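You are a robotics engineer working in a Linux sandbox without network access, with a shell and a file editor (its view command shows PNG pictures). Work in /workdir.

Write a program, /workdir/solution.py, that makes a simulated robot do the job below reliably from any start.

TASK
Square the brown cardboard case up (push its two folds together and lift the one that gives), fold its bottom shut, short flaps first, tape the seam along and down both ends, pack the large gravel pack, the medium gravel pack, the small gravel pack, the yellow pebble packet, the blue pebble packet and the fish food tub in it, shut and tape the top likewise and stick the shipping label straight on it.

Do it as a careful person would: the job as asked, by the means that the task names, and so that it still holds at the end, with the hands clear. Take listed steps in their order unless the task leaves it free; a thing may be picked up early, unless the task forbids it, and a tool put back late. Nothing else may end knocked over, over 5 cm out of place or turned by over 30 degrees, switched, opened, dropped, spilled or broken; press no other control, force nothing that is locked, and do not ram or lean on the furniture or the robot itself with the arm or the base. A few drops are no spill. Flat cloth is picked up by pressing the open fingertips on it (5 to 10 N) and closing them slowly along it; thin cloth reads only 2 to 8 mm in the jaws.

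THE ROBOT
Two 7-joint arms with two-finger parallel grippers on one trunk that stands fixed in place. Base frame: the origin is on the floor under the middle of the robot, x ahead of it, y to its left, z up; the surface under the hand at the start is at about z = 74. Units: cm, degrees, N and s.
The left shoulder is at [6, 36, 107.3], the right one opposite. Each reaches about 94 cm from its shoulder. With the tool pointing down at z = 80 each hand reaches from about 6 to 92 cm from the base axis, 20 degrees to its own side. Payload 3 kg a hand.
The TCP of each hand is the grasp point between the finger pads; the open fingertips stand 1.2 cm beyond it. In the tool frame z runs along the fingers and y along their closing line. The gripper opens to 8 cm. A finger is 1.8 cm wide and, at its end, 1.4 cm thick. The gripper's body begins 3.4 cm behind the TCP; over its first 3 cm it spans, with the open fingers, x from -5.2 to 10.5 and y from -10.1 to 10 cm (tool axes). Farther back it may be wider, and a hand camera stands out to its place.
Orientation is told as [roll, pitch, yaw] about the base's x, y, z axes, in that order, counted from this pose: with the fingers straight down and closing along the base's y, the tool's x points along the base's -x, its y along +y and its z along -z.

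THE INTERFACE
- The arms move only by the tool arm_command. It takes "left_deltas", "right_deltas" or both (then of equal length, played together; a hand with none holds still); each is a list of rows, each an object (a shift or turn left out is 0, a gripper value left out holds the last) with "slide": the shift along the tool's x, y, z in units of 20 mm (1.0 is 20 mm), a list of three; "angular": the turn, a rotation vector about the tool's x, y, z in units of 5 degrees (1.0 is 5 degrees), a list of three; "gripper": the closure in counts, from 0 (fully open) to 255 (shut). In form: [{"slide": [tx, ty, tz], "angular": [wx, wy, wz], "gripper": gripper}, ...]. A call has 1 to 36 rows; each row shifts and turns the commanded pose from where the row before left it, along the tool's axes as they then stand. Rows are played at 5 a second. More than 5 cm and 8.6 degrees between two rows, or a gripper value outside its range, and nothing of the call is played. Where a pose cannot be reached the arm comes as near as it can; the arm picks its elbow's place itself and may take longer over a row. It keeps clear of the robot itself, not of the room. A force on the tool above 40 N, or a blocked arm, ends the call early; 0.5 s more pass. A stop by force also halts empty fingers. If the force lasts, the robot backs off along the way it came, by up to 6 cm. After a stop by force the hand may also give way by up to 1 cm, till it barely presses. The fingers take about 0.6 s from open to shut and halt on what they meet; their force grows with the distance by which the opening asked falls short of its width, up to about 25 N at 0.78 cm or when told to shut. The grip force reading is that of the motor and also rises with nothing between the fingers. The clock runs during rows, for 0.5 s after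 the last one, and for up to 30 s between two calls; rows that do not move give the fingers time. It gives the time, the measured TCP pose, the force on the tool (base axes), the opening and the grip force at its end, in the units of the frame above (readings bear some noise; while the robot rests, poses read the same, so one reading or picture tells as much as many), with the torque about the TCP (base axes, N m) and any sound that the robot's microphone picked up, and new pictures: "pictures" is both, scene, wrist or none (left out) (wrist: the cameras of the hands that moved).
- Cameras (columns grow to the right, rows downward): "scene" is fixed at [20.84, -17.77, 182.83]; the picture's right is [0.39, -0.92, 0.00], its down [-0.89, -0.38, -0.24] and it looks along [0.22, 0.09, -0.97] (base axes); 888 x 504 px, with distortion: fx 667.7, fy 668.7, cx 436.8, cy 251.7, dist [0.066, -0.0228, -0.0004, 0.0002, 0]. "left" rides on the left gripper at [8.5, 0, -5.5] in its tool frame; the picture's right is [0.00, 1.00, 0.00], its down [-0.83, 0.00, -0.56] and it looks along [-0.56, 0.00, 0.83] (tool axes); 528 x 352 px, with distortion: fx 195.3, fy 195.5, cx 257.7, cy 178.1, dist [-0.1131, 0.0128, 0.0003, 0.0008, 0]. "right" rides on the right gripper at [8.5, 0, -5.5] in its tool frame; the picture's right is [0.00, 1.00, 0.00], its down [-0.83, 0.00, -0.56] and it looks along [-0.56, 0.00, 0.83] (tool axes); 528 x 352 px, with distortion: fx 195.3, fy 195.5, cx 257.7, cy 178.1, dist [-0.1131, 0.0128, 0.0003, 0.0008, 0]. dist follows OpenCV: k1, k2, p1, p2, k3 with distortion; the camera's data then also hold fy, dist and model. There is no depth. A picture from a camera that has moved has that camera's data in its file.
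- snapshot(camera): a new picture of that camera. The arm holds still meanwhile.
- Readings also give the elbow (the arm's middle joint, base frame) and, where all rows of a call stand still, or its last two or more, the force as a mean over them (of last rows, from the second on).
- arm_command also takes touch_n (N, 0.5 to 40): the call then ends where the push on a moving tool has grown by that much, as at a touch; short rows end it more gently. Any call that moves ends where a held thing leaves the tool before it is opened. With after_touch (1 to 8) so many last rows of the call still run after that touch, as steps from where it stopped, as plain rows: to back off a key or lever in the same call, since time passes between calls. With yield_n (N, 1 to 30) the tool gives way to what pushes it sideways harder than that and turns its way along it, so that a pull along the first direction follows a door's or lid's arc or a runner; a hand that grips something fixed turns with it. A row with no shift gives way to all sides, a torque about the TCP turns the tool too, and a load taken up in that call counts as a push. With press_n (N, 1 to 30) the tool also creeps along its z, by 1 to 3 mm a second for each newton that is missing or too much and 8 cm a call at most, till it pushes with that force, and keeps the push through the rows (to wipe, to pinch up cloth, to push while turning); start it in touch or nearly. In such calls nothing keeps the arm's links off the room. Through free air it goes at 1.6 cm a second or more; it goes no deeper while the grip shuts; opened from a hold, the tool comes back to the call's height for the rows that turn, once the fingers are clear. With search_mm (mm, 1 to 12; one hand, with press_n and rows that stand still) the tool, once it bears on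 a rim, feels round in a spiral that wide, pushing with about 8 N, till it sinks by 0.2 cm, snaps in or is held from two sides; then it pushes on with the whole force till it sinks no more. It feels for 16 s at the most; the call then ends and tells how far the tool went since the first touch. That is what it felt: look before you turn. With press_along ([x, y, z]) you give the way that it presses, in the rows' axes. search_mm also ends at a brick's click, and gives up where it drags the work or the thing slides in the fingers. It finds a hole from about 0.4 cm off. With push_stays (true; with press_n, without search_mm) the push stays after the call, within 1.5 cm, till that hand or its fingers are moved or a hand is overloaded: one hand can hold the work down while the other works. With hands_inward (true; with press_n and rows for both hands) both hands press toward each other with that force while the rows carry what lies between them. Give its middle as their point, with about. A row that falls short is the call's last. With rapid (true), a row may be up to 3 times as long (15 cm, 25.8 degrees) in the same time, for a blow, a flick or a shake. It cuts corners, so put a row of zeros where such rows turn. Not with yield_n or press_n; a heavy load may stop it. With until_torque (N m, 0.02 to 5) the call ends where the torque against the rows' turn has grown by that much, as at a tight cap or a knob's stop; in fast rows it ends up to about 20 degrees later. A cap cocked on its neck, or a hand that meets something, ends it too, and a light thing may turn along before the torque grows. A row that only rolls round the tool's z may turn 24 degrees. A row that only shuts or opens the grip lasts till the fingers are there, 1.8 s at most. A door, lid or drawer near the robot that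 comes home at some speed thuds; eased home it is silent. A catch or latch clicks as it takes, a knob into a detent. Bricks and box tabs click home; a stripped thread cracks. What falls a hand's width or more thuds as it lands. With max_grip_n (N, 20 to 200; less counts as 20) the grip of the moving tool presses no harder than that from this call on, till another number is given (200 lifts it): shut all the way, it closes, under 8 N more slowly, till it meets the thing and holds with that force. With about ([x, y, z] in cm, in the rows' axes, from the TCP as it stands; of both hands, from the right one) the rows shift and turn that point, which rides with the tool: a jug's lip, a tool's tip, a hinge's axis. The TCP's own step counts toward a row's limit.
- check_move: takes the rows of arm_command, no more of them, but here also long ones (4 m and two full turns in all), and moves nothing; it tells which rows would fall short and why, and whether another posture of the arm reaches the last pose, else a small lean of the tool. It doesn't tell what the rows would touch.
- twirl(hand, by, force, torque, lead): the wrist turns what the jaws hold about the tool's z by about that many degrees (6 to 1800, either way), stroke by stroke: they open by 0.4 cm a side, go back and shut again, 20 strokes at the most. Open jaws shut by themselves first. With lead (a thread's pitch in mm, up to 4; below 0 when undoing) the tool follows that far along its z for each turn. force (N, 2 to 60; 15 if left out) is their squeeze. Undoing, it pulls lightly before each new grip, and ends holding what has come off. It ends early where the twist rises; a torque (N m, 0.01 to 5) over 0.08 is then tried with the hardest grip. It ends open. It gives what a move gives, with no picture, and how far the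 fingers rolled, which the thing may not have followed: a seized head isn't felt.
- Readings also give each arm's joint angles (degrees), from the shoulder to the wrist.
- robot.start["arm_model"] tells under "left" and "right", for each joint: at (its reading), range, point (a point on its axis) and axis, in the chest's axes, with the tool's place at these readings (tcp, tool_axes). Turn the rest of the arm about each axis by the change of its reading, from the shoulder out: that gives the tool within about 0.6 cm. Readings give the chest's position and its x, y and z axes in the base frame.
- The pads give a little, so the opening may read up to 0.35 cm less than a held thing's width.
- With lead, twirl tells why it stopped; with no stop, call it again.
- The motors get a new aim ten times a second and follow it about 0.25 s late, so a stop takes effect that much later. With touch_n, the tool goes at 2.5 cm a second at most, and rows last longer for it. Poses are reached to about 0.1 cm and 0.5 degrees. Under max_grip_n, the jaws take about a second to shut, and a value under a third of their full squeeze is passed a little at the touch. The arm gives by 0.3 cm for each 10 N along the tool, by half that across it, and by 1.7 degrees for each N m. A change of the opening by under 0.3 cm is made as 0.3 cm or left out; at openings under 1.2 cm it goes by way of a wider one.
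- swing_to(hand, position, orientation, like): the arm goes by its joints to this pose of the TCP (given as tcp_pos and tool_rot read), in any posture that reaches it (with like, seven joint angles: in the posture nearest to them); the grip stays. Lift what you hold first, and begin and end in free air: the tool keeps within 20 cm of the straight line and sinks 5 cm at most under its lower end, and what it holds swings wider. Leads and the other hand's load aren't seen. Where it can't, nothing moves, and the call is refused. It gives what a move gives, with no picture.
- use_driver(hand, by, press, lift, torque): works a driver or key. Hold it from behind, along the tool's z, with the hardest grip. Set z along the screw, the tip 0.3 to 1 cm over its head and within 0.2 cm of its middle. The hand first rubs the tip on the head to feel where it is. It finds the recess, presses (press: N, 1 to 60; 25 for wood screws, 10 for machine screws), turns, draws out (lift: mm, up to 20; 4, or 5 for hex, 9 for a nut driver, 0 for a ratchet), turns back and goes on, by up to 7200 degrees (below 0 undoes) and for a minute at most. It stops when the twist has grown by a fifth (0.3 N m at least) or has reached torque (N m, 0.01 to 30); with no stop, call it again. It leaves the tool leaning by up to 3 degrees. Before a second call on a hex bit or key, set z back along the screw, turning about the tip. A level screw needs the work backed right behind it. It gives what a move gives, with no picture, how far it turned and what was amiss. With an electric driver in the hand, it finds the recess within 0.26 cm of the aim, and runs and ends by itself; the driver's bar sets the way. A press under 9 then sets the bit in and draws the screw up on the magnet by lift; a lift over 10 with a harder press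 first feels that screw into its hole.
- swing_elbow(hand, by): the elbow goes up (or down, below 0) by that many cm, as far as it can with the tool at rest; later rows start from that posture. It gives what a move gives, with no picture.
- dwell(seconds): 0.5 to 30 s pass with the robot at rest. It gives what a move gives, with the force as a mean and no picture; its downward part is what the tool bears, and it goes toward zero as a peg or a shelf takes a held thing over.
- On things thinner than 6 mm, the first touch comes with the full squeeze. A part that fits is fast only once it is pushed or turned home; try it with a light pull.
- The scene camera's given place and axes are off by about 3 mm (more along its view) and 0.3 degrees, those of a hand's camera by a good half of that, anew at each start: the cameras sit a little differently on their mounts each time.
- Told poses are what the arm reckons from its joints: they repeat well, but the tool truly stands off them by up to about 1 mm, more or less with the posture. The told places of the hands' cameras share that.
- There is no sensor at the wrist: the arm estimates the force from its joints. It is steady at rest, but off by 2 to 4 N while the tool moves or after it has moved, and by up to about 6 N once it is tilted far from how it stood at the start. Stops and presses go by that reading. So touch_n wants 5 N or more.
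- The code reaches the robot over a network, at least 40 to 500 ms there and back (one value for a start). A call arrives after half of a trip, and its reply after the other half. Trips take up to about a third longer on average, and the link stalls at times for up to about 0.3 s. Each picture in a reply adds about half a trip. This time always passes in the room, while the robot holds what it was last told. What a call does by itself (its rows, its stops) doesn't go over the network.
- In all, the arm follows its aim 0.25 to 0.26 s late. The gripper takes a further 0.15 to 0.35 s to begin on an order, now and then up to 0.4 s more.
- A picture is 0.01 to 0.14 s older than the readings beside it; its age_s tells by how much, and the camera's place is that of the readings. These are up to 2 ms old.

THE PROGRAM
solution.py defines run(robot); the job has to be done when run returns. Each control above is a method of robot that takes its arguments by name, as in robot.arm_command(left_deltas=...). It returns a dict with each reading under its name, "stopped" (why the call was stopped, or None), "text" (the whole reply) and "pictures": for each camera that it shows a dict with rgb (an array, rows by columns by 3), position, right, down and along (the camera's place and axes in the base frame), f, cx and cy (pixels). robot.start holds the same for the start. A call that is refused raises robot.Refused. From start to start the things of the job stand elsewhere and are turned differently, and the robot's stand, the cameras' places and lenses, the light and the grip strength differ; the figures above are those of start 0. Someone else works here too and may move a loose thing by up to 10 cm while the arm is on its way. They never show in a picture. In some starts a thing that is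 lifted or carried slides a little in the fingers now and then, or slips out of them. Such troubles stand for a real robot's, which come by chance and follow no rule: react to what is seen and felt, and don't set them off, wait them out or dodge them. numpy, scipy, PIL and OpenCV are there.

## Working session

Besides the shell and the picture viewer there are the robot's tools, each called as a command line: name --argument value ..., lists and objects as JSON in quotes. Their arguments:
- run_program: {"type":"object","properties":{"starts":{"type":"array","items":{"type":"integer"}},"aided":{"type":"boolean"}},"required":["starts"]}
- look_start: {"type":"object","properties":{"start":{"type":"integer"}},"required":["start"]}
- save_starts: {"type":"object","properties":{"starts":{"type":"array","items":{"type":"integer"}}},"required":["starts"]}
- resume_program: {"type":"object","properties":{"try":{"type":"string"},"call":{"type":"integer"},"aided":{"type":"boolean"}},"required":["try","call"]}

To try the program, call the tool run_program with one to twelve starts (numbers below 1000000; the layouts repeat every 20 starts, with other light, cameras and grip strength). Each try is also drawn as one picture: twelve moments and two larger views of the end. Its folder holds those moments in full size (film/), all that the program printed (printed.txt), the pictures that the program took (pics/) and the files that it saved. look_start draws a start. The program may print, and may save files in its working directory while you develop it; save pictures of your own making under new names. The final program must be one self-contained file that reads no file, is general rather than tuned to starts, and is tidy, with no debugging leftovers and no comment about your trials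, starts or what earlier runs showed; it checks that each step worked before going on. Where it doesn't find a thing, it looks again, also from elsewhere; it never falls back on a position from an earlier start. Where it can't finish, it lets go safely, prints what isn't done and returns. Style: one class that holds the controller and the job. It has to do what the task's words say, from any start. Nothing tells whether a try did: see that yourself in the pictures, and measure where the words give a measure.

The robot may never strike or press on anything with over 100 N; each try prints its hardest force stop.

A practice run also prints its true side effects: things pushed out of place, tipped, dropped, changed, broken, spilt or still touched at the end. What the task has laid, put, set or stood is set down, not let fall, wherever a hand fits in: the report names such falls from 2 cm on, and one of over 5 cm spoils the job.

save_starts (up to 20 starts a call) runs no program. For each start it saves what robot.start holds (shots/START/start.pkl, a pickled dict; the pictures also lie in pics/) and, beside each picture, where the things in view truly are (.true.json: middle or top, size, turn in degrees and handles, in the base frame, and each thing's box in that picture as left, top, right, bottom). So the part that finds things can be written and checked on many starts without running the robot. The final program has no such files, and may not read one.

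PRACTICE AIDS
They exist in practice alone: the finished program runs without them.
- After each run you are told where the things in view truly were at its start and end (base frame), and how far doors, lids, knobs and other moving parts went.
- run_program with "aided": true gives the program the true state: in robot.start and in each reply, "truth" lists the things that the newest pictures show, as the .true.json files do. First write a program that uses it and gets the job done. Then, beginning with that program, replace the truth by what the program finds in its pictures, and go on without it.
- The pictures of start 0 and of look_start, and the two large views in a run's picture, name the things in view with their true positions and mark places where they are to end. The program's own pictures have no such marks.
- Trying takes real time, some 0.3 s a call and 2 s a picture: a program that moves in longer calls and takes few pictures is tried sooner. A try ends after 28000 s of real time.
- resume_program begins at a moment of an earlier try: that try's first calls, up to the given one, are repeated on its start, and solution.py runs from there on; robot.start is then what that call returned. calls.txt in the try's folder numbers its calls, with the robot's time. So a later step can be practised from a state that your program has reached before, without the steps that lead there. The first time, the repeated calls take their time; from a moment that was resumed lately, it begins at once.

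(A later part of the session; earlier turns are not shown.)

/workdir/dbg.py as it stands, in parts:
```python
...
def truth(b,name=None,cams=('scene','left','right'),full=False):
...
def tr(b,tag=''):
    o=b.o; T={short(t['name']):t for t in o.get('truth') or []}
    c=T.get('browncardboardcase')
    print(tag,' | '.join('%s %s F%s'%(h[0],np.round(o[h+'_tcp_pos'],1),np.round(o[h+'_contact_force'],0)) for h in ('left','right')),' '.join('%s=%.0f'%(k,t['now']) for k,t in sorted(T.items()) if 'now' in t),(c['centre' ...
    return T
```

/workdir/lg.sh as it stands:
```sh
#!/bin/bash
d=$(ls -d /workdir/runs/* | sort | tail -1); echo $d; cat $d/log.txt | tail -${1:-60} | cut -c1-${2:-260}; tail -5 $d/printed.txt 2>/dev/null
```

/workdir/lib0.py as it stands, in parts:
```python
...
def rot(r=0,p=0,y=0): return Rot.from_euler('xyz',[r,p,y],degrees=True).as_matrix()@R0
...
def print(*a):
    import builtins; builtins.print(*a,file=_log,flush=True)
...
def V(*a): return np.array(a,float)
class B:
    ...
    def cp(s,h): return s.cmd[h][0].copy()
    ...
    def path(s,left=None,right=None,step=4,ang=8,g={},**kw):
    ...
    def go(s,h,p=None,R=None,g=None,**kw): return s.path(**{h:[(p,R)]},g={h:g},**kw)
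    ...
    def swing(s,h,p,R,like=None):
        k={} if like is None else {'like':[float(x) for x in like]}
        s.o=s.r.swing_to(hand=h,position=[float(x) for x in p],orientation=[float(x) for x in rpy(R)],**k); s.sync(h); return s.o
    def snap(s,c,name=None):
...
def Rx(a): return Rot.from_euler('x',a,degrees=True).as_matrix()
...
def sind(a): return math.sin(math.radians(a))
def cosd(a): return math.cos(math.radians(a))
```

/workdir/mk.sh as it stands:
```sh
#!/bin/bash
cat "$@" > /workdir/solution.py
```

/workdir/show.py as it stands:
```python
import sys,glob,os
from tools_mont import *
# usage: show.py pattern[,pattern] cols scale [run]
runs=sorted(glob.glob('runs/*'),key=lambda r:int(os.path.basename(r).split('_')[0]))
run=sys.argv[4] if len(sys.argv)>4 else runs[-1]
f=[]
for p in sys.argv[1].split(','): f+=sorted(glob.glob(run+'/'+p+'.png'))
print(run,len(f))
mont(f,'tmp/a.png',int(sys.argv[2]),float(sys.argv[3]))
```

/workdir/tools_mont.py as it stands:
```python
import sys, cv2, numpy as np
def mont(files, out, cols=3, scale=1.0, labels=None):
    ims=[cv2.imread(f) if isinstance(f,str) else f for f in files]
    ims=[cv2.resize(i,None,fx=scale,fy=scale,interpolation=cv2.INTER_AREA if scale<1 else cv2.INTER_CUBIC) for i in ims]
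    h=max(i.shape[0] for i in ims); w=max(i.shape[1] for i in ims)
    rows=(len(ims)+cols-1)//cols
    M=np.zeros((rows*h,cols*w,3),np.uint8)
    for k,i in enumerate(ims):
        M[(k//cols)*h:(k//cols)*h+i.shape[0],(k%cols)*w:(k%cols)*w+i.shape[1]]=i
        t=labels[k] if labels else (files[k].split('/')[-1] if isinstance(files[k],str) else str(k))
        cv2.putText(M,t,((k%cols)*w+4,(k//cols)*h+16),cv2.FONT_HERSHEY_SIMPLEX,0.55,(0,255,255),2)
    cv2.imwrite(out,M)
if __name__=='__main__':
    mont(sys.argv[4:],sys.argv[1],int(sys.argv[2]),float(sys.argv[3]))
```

run_program --starts '[0]' --aided true

```text
start 0: the program ran to its end; ended at 126 s after 28 calls; force stops 0; side effects: order box right is still touched; picture: runs/011_start0/film.png
truly, at the start (base frame, cm): large gravel pack middle [37.7, 2.0, 76.3], turned -92.0 degrees; brown cardboard case inside top [44.5, -20.0, 82.3], turned -90.0 degrees; medium gravel pack middle [46.0, 2.0, 76.0], turned -89.0 degrees; small gravel pack middle [54.3, 2.0, 75.8], turned -86.0 degrees; yellow pebble packet middle [37.7, 12.7, 75.7], turned -88.0 degrees; blue pebble packet middle [46.0, 12.7, 75.7], turned -93.0 degrees; fish food tub middle [54.3, 12.7, 76.3], turned -90.0 degrees; shipping label middle [66.5, -55.0, 81.5], turned -90.0 degrees; brown cardboard case back wall middle [49.0, -36.0, 75.0], turned to 178.0 degrees (shut 90.0, open 0.0); brown cardboard case back bottom flap middle [40.0, -36.0, 75.0], turned to 0.0 degrees (shut 90.0, open 0.0); brown cardboard case back top flap middle [58.0, -36.0, 75.0], turned to 0.0 degrees (shut 90.0, open 0.0); order tray middle [46.0, 6.5, 74.6], turned -90.0 degrees; brown cardboard case front bottom flap middle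 [40.0, -20.0, 74.1], turned to 0.0 degrees (shut 90.0, open 0.0); brown cardboard case front top flap middle [58.0, -20.0, 74.1], turned to 0.0 degrees (shut 90.0, open 0.0); brown cardboard case left bottom flap middle [40.3, -16.0, 74.8], turned to 0.0 degrees (shut 90.0, open 0.0); brown cardboard case left wall middle [49.0, -16.0, 74.8], turned to 2.0 degrees (shut 90.0, open 0.0)
truly, at the end (base frame, cm): brown cardboard case middle [49.0, -20.2, 74.1], turned -90.0 degrees; large gravel pack middle [37.7, 2.3, 76.3], turned -92.0 degrees; brown cardboard case inside top [44.5, -20.2, 82.3], turned -90.0 degrees; medium gravel pack middle [46.0, 2.4, 76.0], turned -89.0 degrees; small gravel pack middle [54.3, 2.4, 75.8], turned -86.0 degrees; yellow pebble packet middle [37.6, 13.0, 75.7], turned -88.0 degrees; blue pebble packet middle [45.9, 13.1, 75.7], turned -93.0 degrees; fish food tub middle [54.2, 13.1, 76.3], turned -90.0 degrees; shipping label middle [66.5, -55.0, 81.5], turned -90.0 degrees; brown cardboard case right wall middle [49.0, -39.2, 78.2], turned to 30.1 degrees (shut 90.0, open 0.0); brown cardboard case left wall middle [49.0, -15.1, 78.5], turned to 30.1 degrees (shut 90.0, open 0.0); brown cardboard case right bottom flap middle [40.3, -39.2, 78.2], turned to -0.0 degrees (shut 90.0, open 0.0); brown cardboard case right top flap middle [57.7, -39.2, 78.2], turned to -0.0 degrees (shut 90.0, open 0.0); brown cardboard case left bottom flap middle [40.3, -15.1, 78.5], turned to 0.0 degrees (shut 90.0, open 0.0); brown cardboard case left top flap middle [57.7, -15.1, 78.5], turned to 0.0 degrees (shut 90.0, open 0.0); brown cardboard case back wall middle [49.0, -34.1, 82.5], turned to 149.9 degrees (shut 90.0, open 0.0)
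truly, parts that move: brown cardboard case back wall turns from 90 (shut) to 0 (open) degrees: 178 at the start, 102.3 to 178 on the way, 149.9 at the end; brown cardboard case back bottom flap turns from 90 (shut) to 0 (open) degrees: 0 at the start, 0 to 0 on the way, 0 at the end; brown cardboard case back top flap turns from 90 (shut) to 0 (open) degrees: 0 at the start, 0 to 0 on the way, 0 at the end; brown cardboard case front bottom flap turns from 90 (shut) to 0 (open) degrees: 0 at the start, 0 to 0 on the way, 0 at the end; brown cardboard case front top flap turns from 90 (shut) to 0 (open) degrees: 0 at the start, 0 to 0 on the way, 0 at the end; brown cardboard case left bottom flap turns from 90 (shut) to 0 (open) degrees: 0 at the start, 0 to 0 on the way, 0 at the end; brown cardboard case left wall turns from 90 (shut) to 0 (open) degrees: 2 at the start, 2 to 77.7 on the way, 30.1 at the end; brown cardboard case left top flap turns from 90 (shut) to 0 (open) degrees: 0 at the start, 0 to 0 on the way, 0 at the end
```

```bash
cd /workdir; ./lg.sh | sed 's/ [lrfb][BT]=-\?0//g'
```

```text
/workdir/runs/011_start0
  stopped: stopped in row 9 (right hand): the force on the tool changed by as much as was asked; the commanded pose now l
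 l [49.  -6.5 75.3] F[-1.  0.  1.] | r [ 49.  -48.3  75.3] F[ 1. -1.  0.] bW=178 lW=2 
 l [49.1 -6.6 75.3] F[-3. 15.  4.] | r [ 49.  -48.3  75.4] F[  0. -13.  -0.] bW=178 lW=2 
30 l [49.1 -6.9 75.3] F[-0.  6.  1.] | r [ 49.  -46.6  82.6] F[ 1. -6.  1.] bW=149 lW=31 
75 l [49.1 -4.4 76.7] F[-1.  7.  2.] | r [ 49.  -37.2  89.8] F[ 2. -6.  2.] bW=105 lW=75 
15 l [49.  -7.  75.3] F[-2.  6.  3.] | r [ 49.  -48.2  79. ] F[ 0. -6.  2.] bW=164 lW=16 
 l [49.  -7.2 75.4] F[-1. -0.  0.] | r [ 49. -49.  79.] F[ 0.  0. -0.] bW=164 lW=16 
25 l [49.1 -6.8 75.3] F[-0.  6.  1.] | r [ 49.  -47.1  81.6] F[ 2. -9.  2.] bW=154 lW=26 
75 l [49.  -4.5 76.6] F[-0.  5.  2.] | r [ 49.  -37.2  89.6] F[ 2. -7.  2.] bW=104 lW=76 
15 l [49.  -7.  75.3] F[-2.  5.  3.] | r [ 49.  -48.2  79. ] F[ 1. -6.  2.] bW=163 lW=17 
 l [49.  -7.2 75.3] F[ 0. -1. -0.] | r [ 48.9 -49.   78.9] F[ 0.  1. -1.] bW=163 lW=17 
25 l [49.  -6.9 75.3] F[-1.  6.  1.] | r [ 49.  -47.1  81.6] F[ 0. -7.  1.] bW=153 lW=27 
75 l [49.1 -4.6 76.7] F[-0.  2.  2.] | r [ 49.  -37.2  89.7] F[ 1. -5.  2.] bW=103 lW=77 
hold 10 [1.07, -5.01, 2.29]
15 l [49.  -7.  75.3] F[-2.  4.  3.] | r [ 49.  -48.2  78.9] F[ 0. -5.  3.] bW=163 lW=17 
 l [48.9 -7.2 75.3] F[-2. -0. -0.] | r [ 48.9 -49.1  78.9] F[1. 1. 0.] bW=163 lW=17 
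25 l [49.  -6.9 75.3] F[-0.  5.  0.] | r [ 49.  -47.1  81.5] F[ 2. -6.  0.] bW=153 lW=27 
75 l [49.  -4.5 76.7] F[0. 4. 2.] | r [ 49.  -37.1  89.6] F[ 1. -6.  2.] bW=103 lW=77 
hold 30 [0.46, -5.93, 2.32]
15 l [49.  -7.1 75.3] F[-2.  4.  2.] | r [ 49.  -48.2  79. ] F[ 0. -5.  3.] bW=163 lW=17 
 l [49.  -7.3 75.3] F[-1. -0.  1.] | r [ 49.  -49.   78.9] F[1. 0. 0.] bW=163 lW=17 
25 l [49.  -6.9 75.3] F[-1.  6.  2.] | r [ 49.  -47.1  81.5] F[ 1. -7.  2.] bW=153 lW=27 
75 l [49.1 -4.6 76.7] F[-1.  3.  3.] | r [ 49.  -37.2  89.7] F[ 2. -6.  0.] bW=103 lW=77 
hold 30 [1.21, -5.68, 0.7]
15 l [49.  -7.2 75.3] F[-1. -2.  1.] | r [ 49.  -48.1  78.9] F[ 1. -1.  1.] bW=153 lW=27 
 l [49.  -7.2 75.3] F[-1. -2.  1.] | r [ 49.  -49.   78.9] F[ 1. -1.  0.] bW=153 lW=27 
25 l [49.  -7.2 75.3] F[-2. -1. -0.] | r [ 49.  -46.9  81.4] F[ 2. -2. -2.] bW=150 lW=30 
```

```bash
cd /workdir; cat > e5.py <<'E'
def run(robot):
    b=B(robot)
    X=49; yl=-8; yr=-48
    b.path(left=[(V(X,yl+1.2,95),rot(0,0,-90))],right=[(V(X,yr-2,95),rot(0,0,90))])
    b.path(left=[(V(X,yl+1.2,75.35),None)],right=[(V(X,yr-2,75.35),None)],step=1.5)
    b.go('right',V(X,yr+3,75.35),touch_n=8,step=0.3); tr(b)
    b.path(left=[(b.cp('left')+V(0,-0.7,0),None)],right=[(b.cp('right')+V(0,0.4,0),None)],step=0.3); tr(b)
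    cl=V(0,-0.9,-0.8); cr=V(0,0.9,-0.6)
    p=b.cp('right')+cr; q=b.cp('left')+cl; D0=q[1]-p[1]
    def poses(t):
        D=math.sqrt(24**2+16**2+2*24*16*cosd(t)); al=math.degrees(math.asin(16*sind(t)/D))
        f=min(1,max(0,(t-20)/50)); be=al*(1-f)
        hl=24*sind(al-be); d=D+D0-40+1.0*min(1,max(0,(t-10)/30))
        L=q+V(0,-(40-D)/2*f,hl); R=L+V(0,-d*cosd(be),d*sind(be)-0.55)
        ll=min(35,max(0,(t-45)*0.6)); lr=ll*0.5
        return (L-Rx(-ll)@cl,Rx(-ll)@rot(0,0,-90)),(R-Rx(lr)@cr,Rx(lr)@rot(0,0,90))
    def sweep(ts):
        P=[poses(t) for t in ts]
        b.path(left=[a for a,_ in P],right=[a for _,a in P],step=0.7); return tr(b,ts[-1])
    sweep([4,6,9,12,16,20,25,30])
    for ts in ([35,40,45,50],[55,60,65,70],[75,80],[85],[88],[91],[94],[97],[100],[105],[110],[115],[120]):
        sweep(ts)
        if b.o['stopped']: break
    truth(b,'s1')
    for ts in ([110,100,90],[80],[70],[60],[50],[40],[30]): sweep(ts)
    truth(b,'s2')
E
./mk.sh lib0.py dbg.py e5.py
```

```text
(no output)
```

run_program --starts '[0]' --aided true

```text
start 0: the program ran to its end; ended at 41 s after 31 calls; force stops 0; side effects: order box back is still touched; picture: runs/012_start0/film.png
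truly, at the start (base frame, cm): large gravel pack middle [37.7, 2.0, 76.3], turned -92.0 degrees; brown cardboard case inside top [44.5, -20.0, 82.3], turned -90.0 degrees; medium gravel pack middle [46.0, 2.0, 76.0], turned -89.0 degrees; small gravel pack middle [54.3, 2.0, 75.8], turned -86.0 degrees; yellow pebble packet middle [37.7, 12.7, 75.7], turned -88.0 degrees; blue pebble packet middle [46.0, 12.7, 75.7], turned -93.0 degrees; fish food tub middle [54.3, 12.7, 76.3], turned -90.0 degrees; shipping label middle [66.5, -55.0, 81.5], turned -90.0 degrees; brown cardboard case back wall middle [49.0, -36.0, 75.0], turned to 178.0 degrees (shut 90.0, open 0.0); brown cardboard case back bottom flap middle [40.0, -36.0, 75.0], turned to 0.0 degrees (shut 90.0, open 0.0); brown cardboard case back top flap middle [58.0, -36.0, 75.0], turned to 0.0 degrees (shut 90.0, open 0.0); order tray middle [46.0, 6.5, 74.6], turned -90.0 degrees; brown cardboard case front bottom flap middle [40.0, -20.0, 74.1], turned to 0.0 degrees (shut 90.0, open 0.0); brown cardboard case front top flap middle [58.0, -20.0, 74.1], turned to 0.0 degrees (shut 90.0, open 0.0); brown cardboard case left bottom flap middle [40.3, -16.0, 74.8], turned to 0.0 degrees (shut 90.0, open 0.0); brown cardboard case left wall middle [49.0, -16.0, 74.8], turned to 2.0 degrees (shut 90.0, open 0.0)
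truly, at the end (base frame, cm): brown cardboard case middle [49.1, -21.0, 74.1], turned -90.0 degrees; large gravel pack middle [37.7, 2.0, 76.3], turned -92.0 degrees; brown cardboard case inside top [44.7, -21.0, 82.3], turned -90.0 degrees; medium gravel pack middle [46.0, 2.0, 76.0], turned -89.0 degrees; small gravel pack middle [54.3, 2.0, 75.8], turned -86.0 degrees; blue pebble packet middle [46.0, 12.7, 75.7], turned -93.0 degrees; fish food tub middle [54.3, 12.7, 76.3], turned -90.0 degrees; shipping label middle [66.5, -55.0, 81.5], turned -90.0 degrees; brown cardboard case left wall middle [49.2, -14.3, 80.3], turned to 47.4 degrees (shut 90.0, open 0.0); brown cardboard case right wall middle [49.1, -38.5, 80.1], turned to 47.4 degrees (shut 90.0, open 0.0); brown cardboard case left bottom flap middle [40.5, -14.3, 80.3], turned to 0.1 degrees (shut 90.0, open 0.0); brown cardboard case left top flap middle [57.9, -14.3, 80.3], turned to 0.1 degrees (shut 90.0, open 0.0); brown cardboard case right bottom flap middle [40.4, -38.5, 80.1], turned to 0.0 degrees (shut 90.0, open 0.0); brown cardboard case right top flap middle [57.8, -38.5, 80.1], turned to 0.0 degrees (shut 90.0, open 0.0); order tray middle [46.0, 6.5, 74.6], turned -90.0 degrees; brown cardboard case back wall middle [49.1, -31.8, 86.3], turned to 132.6 degrees (shut 90.0, open 0.0)
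truly, parts that move: brown cardboard case back wall turns from 90 (shut) to 0 (open) degrees: 178 at the start, 57.3 to 178 on the way, 132.6 at the end; brown cardboard case back bottom flap turns from 90 (shut) to 0 (open) degrees: 0 at the start, 0 to 0.2 on the way, 0.2 at the end; brown cardboard case back top flap turns from 90 (shut) to 0 (open) degrees: 0 at the start, 0 to 0.2 on the way, 0.2 at the end; brown cardboard case front bottom flap turns from 90 (shut) to 0 (open) degrees: 0 at the start, 0 to 0 on the way, 0 at the end; brown cardboard case front top flap turns from 90 (shut) to 0 (open) degrees: 0 at the start, 0 to 0 on the way, 0 at the end; brown cardboard case left bottom flap turns from 90 (shut) to 0 (open) degrees: 0 at the start, 0 to 0.1 on the way, 0.1 at the end; brown cardboard case left wall turns from 90 (shut) to 0 (open) degrees: 2 at the start, 2 to 122.7 on the way, 47.4 at the end; brown cardboard case left top flap turns from 90 (shut) to 0 (open) degrees: 0 at the start, 0 to 0.1 on the way, 0.1 at the end
```

```bash
cd /workdir; ./lg.sh | sed 's/ [lrfb][BT]=-\?0//g'; python3 show.py 's1,s2' 1 1
```

```text
/workdir/runs/012_start0
  stopped: stopped in row 9 (right hand): the force on the tool changed by as much as was asked; the commanded pose now l
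 l [49.  -6.5 75.3] F[-1.  0.  1.] | r [ 49.  -48.3  75.3] F[ 1. -1.  0.] bW=178 lW=2 
 l [49.1 -6.6 75.3] F[-3. 15.  4.] | r [ 49.  -48.3  75.4] F[  0. -13.  -0.] bW=178 lW=2 
30 l [49.  -7.  76.2] F[-0.  7. -0.] | r [ 49.  -47.1  82. ] F[ 2. -6.  0.] bW=150 lW=30 
50 l [49.  -8.1 80.1] F[-2.  3.  0.] | r [ 49.  -46.2  84.4] F[ 1. -3.  0.] bW=130 lW=50 
70 l [ 49.1 -10.4  86. ] F[-2.  3.  1.] | r [ 49.  -45.5  85.4] F[ 1. -3.  1.] bW=108 lW=72 
80 l [ 49.1 -11.4  87.1] F[-3.  2.  1.] | r [ 49.  -44.5  86.6] F[ 1. -3.  0.] bW=98 lW=82 
85 l [ 49.1 -12.   87.6] F[-2.  2.  1.] | r [ 49.  -44.   87.1] F[ 1. -2. -1.] bW=93 lW=87 
88 l [ 49.1 -12.2  87.9] F[-3.  1.  1.] | r [ 49.  -43.7  87.4] F[ 1. -2. -1.] bW=90 lW=90 
91 l [ 49.1 -12.7  88.3] F[-3.  2.  0.] | r [ 49.  -43.4  87.8] F[ 1. -1. -1.] bW=87 lW=93 
94 l [ 49.1 -13.   88.5] F[-4.  1.  2.] | r [ 49.  -43.   88.1] F[ 1. -2. -1.] bW=84 lW=96 
97 l [ 49.  -13.4  88.8] F[-2.  1.  0.] | r [ 49.  -42.6  88.3] F[ 1. -2.  0.] bW=81 lW=99 
100 l [ 49.  -13.7  89.1] F[-2.  1.  2.] | r [ 49.  -42.3  88.6] F[ 1. -2.  1.] bW=78 lW=102 
105 l [ 49.1 -14.3  89.4] F[-3.  2.  1.] | r [ 49.  -41.7  89. ] F[ 1. -2.  0.] bW=73 lW=107 
110 l [ 49.  -15.   89.8] F[-2.  2.  2.] | r [ 49.  -41.   89.4] F[ 1. -3.  0.] bW=68 lW=112 
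115 l [ 49.1 -15.6  90.1] F[-3.  3.  2.] | r [ 49.  -40.4  89.7] F[ 1. -2. -0.] bW=63 lW=117 
120 l [ 49.  -16.3  90.4] F[-3.  1. -0.] | r [ 49.  -39.7  90. ] F[ 0. -2.  0.] bW=57 lW=123 
   s1 bW=57 lW=123 rW=123 ('browncardboardcase', [49.1, -26.8, 82.0], -90.0, 41) ('inside', [44.6, -32.2, 88.2], -90.0, None)
90 l [ 49.1 -12.5  88.1] F[-3.  0.  1.] | r [ 49.  -43.4  87.7] F[ 1. -1.  2.] bW=88 lW=92 rW=92 ([49.1, -24.0, 80.6], -90.0, 33)
80 l [ 49.1 -11.5  87.1] F[-2.  0.  1.] | r [ 49.  -44.6  86.6] F[1. 0. 1.] bW=120 lW=60 rW=60 ([49.1, -21.6, 74.1], -90.0, 0)
70 l [ 49.1 -10.5  85.9] F[-2.  1.  1.] | r [ 49.  -45.5  85.4] F[1. 1. 1.] bW=121 lW=59 rW=59 ([49.1, -21.6, 74.1], -90.0, 0)
60 l [49.1 -9.2 82.8] F[-1. -1.  1.] | r [ 49.  -45.8  85. ] F[1. 0. 1.] bW=121 lW=59 rW=59 ([49.1, -21.6, 74.1], -90.0, 0)
50 l [49.  -8.2 80.1] F[-0. -1.  1.] | r [ 49.  -46.1  84.4] F[ 0. -0.  1.] bW=121 lW=59 rW=59 ([49.1, -21.6, 74.1], -90.0, 0)
40 l [49.  -7.6 78. ] F[-1. -1.  1.] | r [ 49.  -46.6  83.4] F[0. 0. 2.] bW=124 lW=56 rW=56 ([49.1, -21.5, 74.1], -90.0, 0)
30 l [49.  -7.3 76.3] F[-0. -1.  1.] | r [ 49.  -46.9  81.9] F[ 0. -0.  2.] bW=133 lW=47 rW=47 ([49.1, -21.0, 74.1], -90.0, 0)
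   s2 bW=133 lW=47 rW=47 ('browncardboardcase', [49.1, -21.0, 74.1], -90.0, 0) ('inside', [44.7, -21.0, 82.3], -90.0, None)
runs/012_start0 2
```

```bash
cd /workdir
cat > geo.py <<'E'
import numpy as np, cv2, pickle
def K(p): return np.array([[p['f'],0,p['cx']],[0,p['fy'],p['cy']],[0,0,1.]])
def C(p): return np.column_stack([p['right'],p['down'],p['along']])
def proj(p,X):
    X=np.asarray(X,float); Y=(X.reshape(-1,3)-p['position'])@C(p)
    x=Y[:,0]/Y[:,2]; y=Y[:,1]/Y[:,2]; r2=x*x+y*y; k1,k2,p1,p2,k3=p['dist']
    d=1+k1*r2+k2*r2*r2+k3*r2**3
    u=x*d+2*p1*x*y+p2*(r2+2*x*x); v=y*d+p1*(r2+2*y*y)+2*p2*x*y
    o=np.column_stack([p['f']*u+p['cx'],p['fy']*v+p['cy']]); o[(Y[:,2]<0.1)|(r2>6)]=-1e4
    return o.reshape(X.shape[:-1]+(2,))
def ortho(p,o,a,b,ra,rb,res=0.05):
    A,Bv=np.meshgrid(np.arange(ra[0],ra[1],res),np.arange(rb[0],rb[1],res))
    X=np.asarray(o,float)+A[...,None]*np.asarray(a,float)+Bv[...,None]*np.asarray(b,float)
    uv=proj(p,X).astype(np.float32)
    return cv2.remap(p['rgb'],uv[...,0],uv[...,1],cv2.INTER_CUBIC)[:,:,::-1].copy()
def grid(im,ra,rb,res,step=1):
    for a in np.arange(np.ceil(ra[0]),ra[1],step):
        x=int((a-ra[0])/res); cv2.line(im,(x,0),(x,8),(0,255,0),1)
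        for b in np.arange(np.ceil(rb[0]),rb[1],step): cv2.circle(im,(x,int((b-rb[0])/res)),1,(0,255,0),-1)
        if a%2==0: cv2.putText(im,'%d'%a,(x-6,20),0,0.4,(0,255,255),1)
    for b in np.arange(np.ceil(rb[0]),rb[1],step):
        if b%2==0: cv2.putText(im,'%d'%b,(0,int((b-rb[0])/res)+4),0,0.4,(0,255,255),1)
    return im
def load(f):
    p=pickle.load(open(f,'rb')); return p[0] if isinstance(p,tuple) else p
E
python3 - <<'E'
from geo import *
from tools_mont import mont
a=np.radians(10); u=np.array([np.cos(a),np.sin(a),0]); v=np.array([-np.sin(a),np.cos(a),0])
ims=[]
for n,z,ra,rb,res in (('n6',79.4,(-17,17),(-8,8),0.035),('n1',79.4,(6,17),(-6,4),0.016),('n0',79.4,(6,17),(-6,4),0.016),('n6',78.3,(-17,17),(-8,8),0.035)):
    p=load('runs/004_start0/%s.pkl'%n)
    im=ortho(p,(49,-67,z),u,v,ra,rb,res); im=(255*(im/255.)**0.6).astype(np.uint8)
    ims.append(grid(im,ra,rb,res))
top=np.vstack([ims[0],ims[3]]); r=np.vstack([ims[1],ims[2]])
M=np.zeros((1260,top.shape[1]+r.shape[1],3),np.uint8); M[:top.shape[0],:top.shape[1]]=top; M[:r.shape[0],top.shape[1]:]=r
p=cv2.imread('runs/004_start0/p2.png'); M[915:915+345,:528]=p[:345]
cv2.imwrite('tmp/a.png',M)
E
```

```text
(no output)
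```

View /workdir/tmp/a.png

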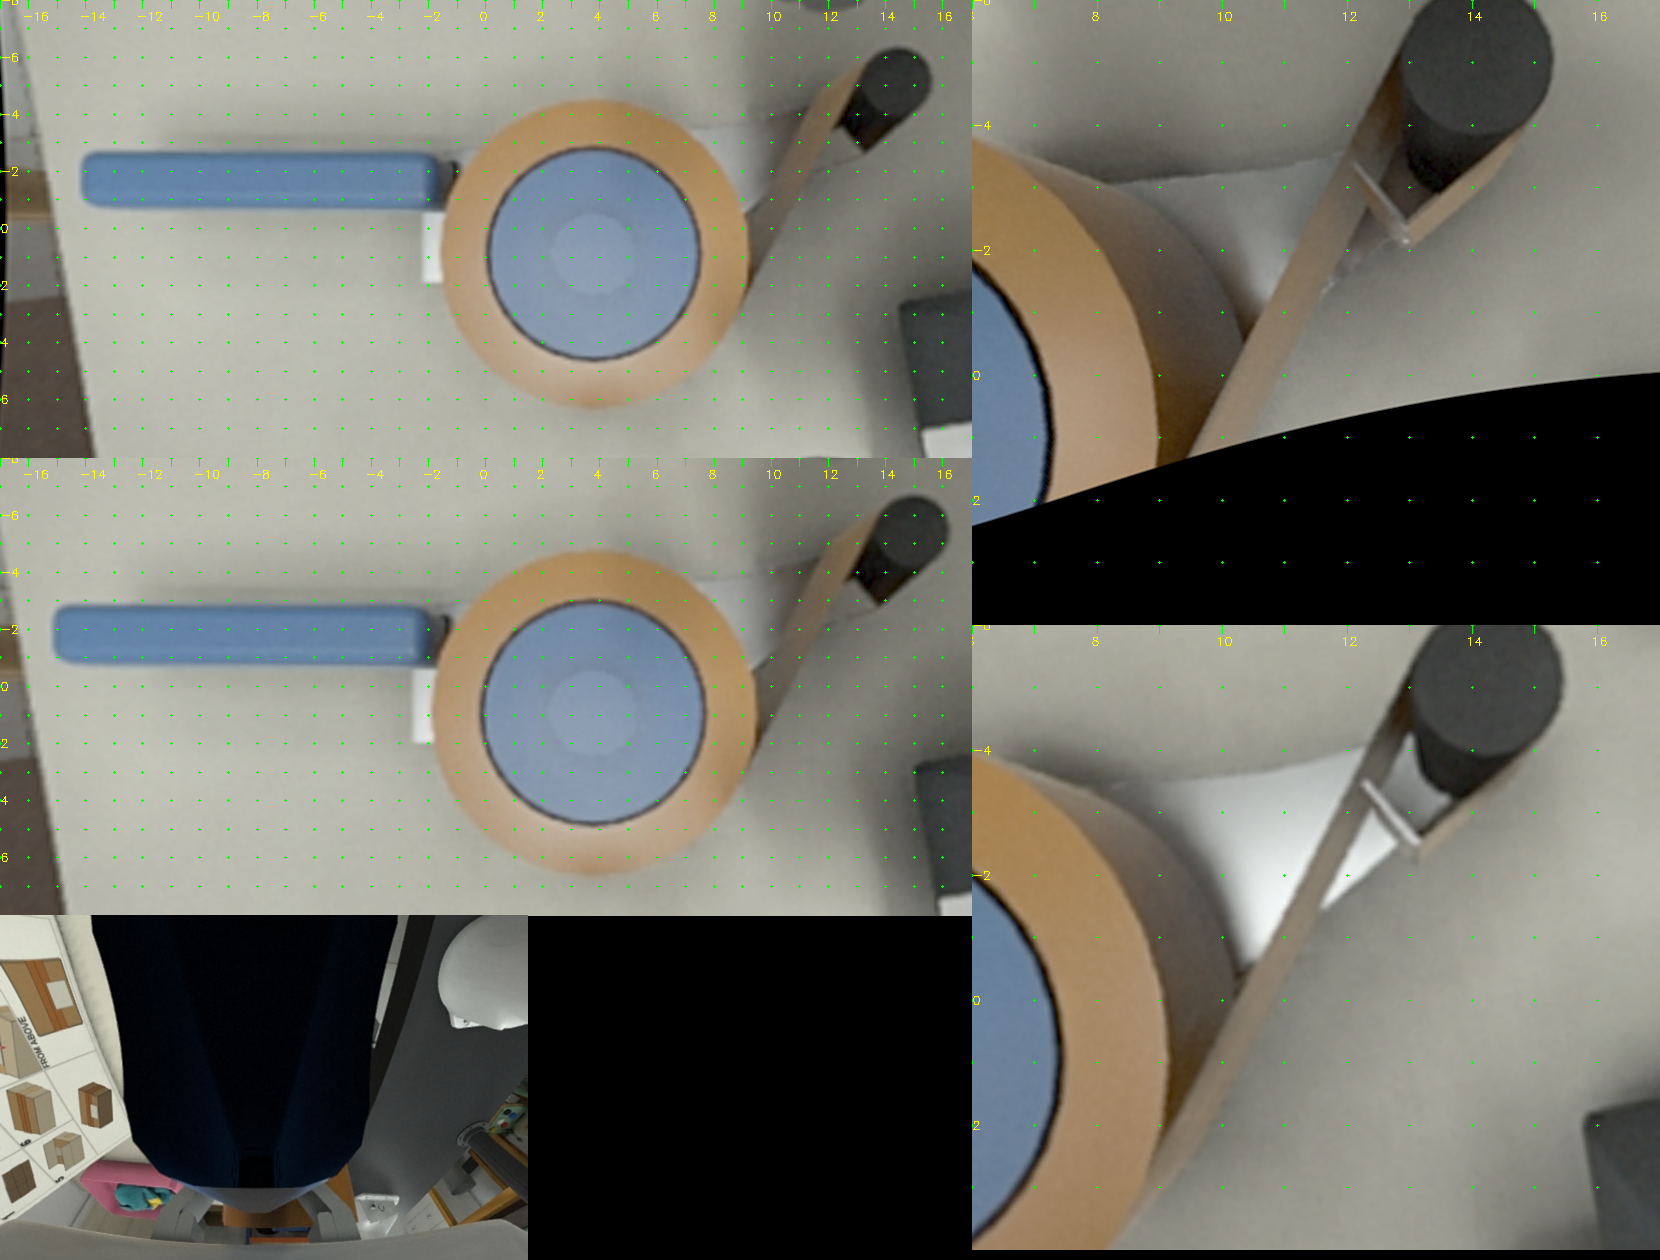

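```bash
cd /workdir
python3 - <<'E'
from geo import *
from tools_mont import mont
ims=[]
for i in (10,4,17,2,12,15,7,14,3):
    d=pickle.load(open(f'shots/{i}/start.pkl','rb')); p=d['pictures']['scene']
    ra=(-55,95); rb=(-105,-5); res=0.23
    im=ortho(p,(0,0,74),(0,-1,0),(-1,0,0),ra,rb,res)
    for x in range(10,101,10):
        cv2.line(im,(0,int((105-x)/res)),(2000,int((105-x)/res)),(0,200,0),1); cv2.putText(im,str(x),(2,int((105-x)/res)),0,0.4,(0,255,255),1)
    for y in range(-80,51,20):
        cv2.line(im,(int((55-y)/res),0),(int((55-y)/res),2000),(0,200,0),1); cv2.putText(im,str(y),(int((55-y)/res),430),0,0.4,(0,255,255),1)
    ims.append(im)
mont(ims,'tmp/a.png',3,1,[str(i) for i in (10,4,17,2,12,15,7,14,3)])
E
cat > kin.py <<'E'
import numpy as np, pickle, math
from scipy.spatial.transform import Rotation as Rot
_d=pickle.load(open('/workdir/shots/0/start.pkl','rb'))
class Arm:
    def __init__(s,h):
        m=_d['arm_model'][h]; s.at=np.array(m['at']); s.lim=np.array(m['range']); s.P=np.array(m['point'])+[0,0,107.29]
        s.A=np.array(m['axis']); s.A/=np.linalg.norm(s.A,axis=1)[:,None]; s.t=np.array(m['tcp'])+[0,0,107.29]; s.T=np.array(m['tool_axes']).T
        s.Kx=[np.array([[0,-a[2],a[1]],[a[2],0,-a[0]],[-a[1],a[0],0]]) for a in s.A]
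    def fk(s,q):
        R=np.eye(3); t=np.zeros(3); P=np.zeros((7,3)); A=np.zeros((7,3)); d=np.radians(q-s.at)
        for i in range(7):
            P[i]=R@s.P[i]+t; A[i]=R@s.A[i]; K=s.Kx[i]
            Ri=np.eye(3)+math.sin(d[i])*K+(1-math.cos(d[i]))*K@K
            t=t+R@(s.P[i]-Ri@s.P[i]); R=R@Ri
        return R@s.t+t,R@s.T,P,A
    def ik(s,p,R,q,it=60,center=0.0):
        q=np.array(q,float); mid=s.lim.mean(1); half=(s.lim[:,1]-s.lim[:,0])/2
        for k in range(it):
            p0,R0,P,A=s.fk(q); e=np.r_[(p-p0)/30,Rot.from_matrix(R@R0.T).as_rotvec()]
            n=np.linalg.norm(e)
            if n<2e-3 and (k>3 or not center): return q,True
            J=np.vstack([np.cross(A,p0-P).T/30,A.T]); Ji=J.T@np.linalg.inv(J@J.T+1e-3*np.eye(6))
            dq=Ji@(e*min(1,0.4/n))
            if center and k<it-15:
                u=(q-mid)/half; dq+=(np.eye(7)-Ji@J)@(-center*u**7)
            q=np.clip(q+np.degrees(dq),s.lim[:,0],s.lim[:,1])
        return q,n<5e-3
    def margin(s,q): return min((q-s.lim[:,0]).min(),(s.lim[:,1]-q).min())
    def sols(s,p,R,n=30,seed=0):
        r=np.random.default_rng(seed); out=[]
        for _ in range(n):
            q,ok=s.ik(p,R,r.uniform(s.lim[:,0]*.8+s.lim[:,1]*.2,s.lim[:,0]*.2+s.lim[:,1]*.8),center=0.2)
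            if ok: out.append(q)
        return out
    def track(s,poses,q,center=0.3):
        Q=[]
        for p,R in poses:
            q1,ok=s.ik(p,R,q,it=40,center=center)
            if not ok or (Q and np.abs(q1-q).max()>35): return Q,False
            q=q1; Q.append(q)
        return Q,True
ARM={h:Arm(h) for h in ('left','right')}
E
python3 - <<'E'
from kin import *
a=ARM['right']; print(a.fk(np.array([-26.6, 26.8, -14.8, 137.8, 22.4, 17.4, -71.5]))[:2])
E
```

```text
(array([ 40.10579142, -70.19177251,  76.84975488]), array([[-9.84291291e-01, -1.76551825e-01, -5.98782278e-04],
       [-1.76551111e-01,  9.84291006e-01, -1.08690762e-03],
       [ 7.81221527e-04, -9.64118032e-04, -9.99999235e-01]]))
```

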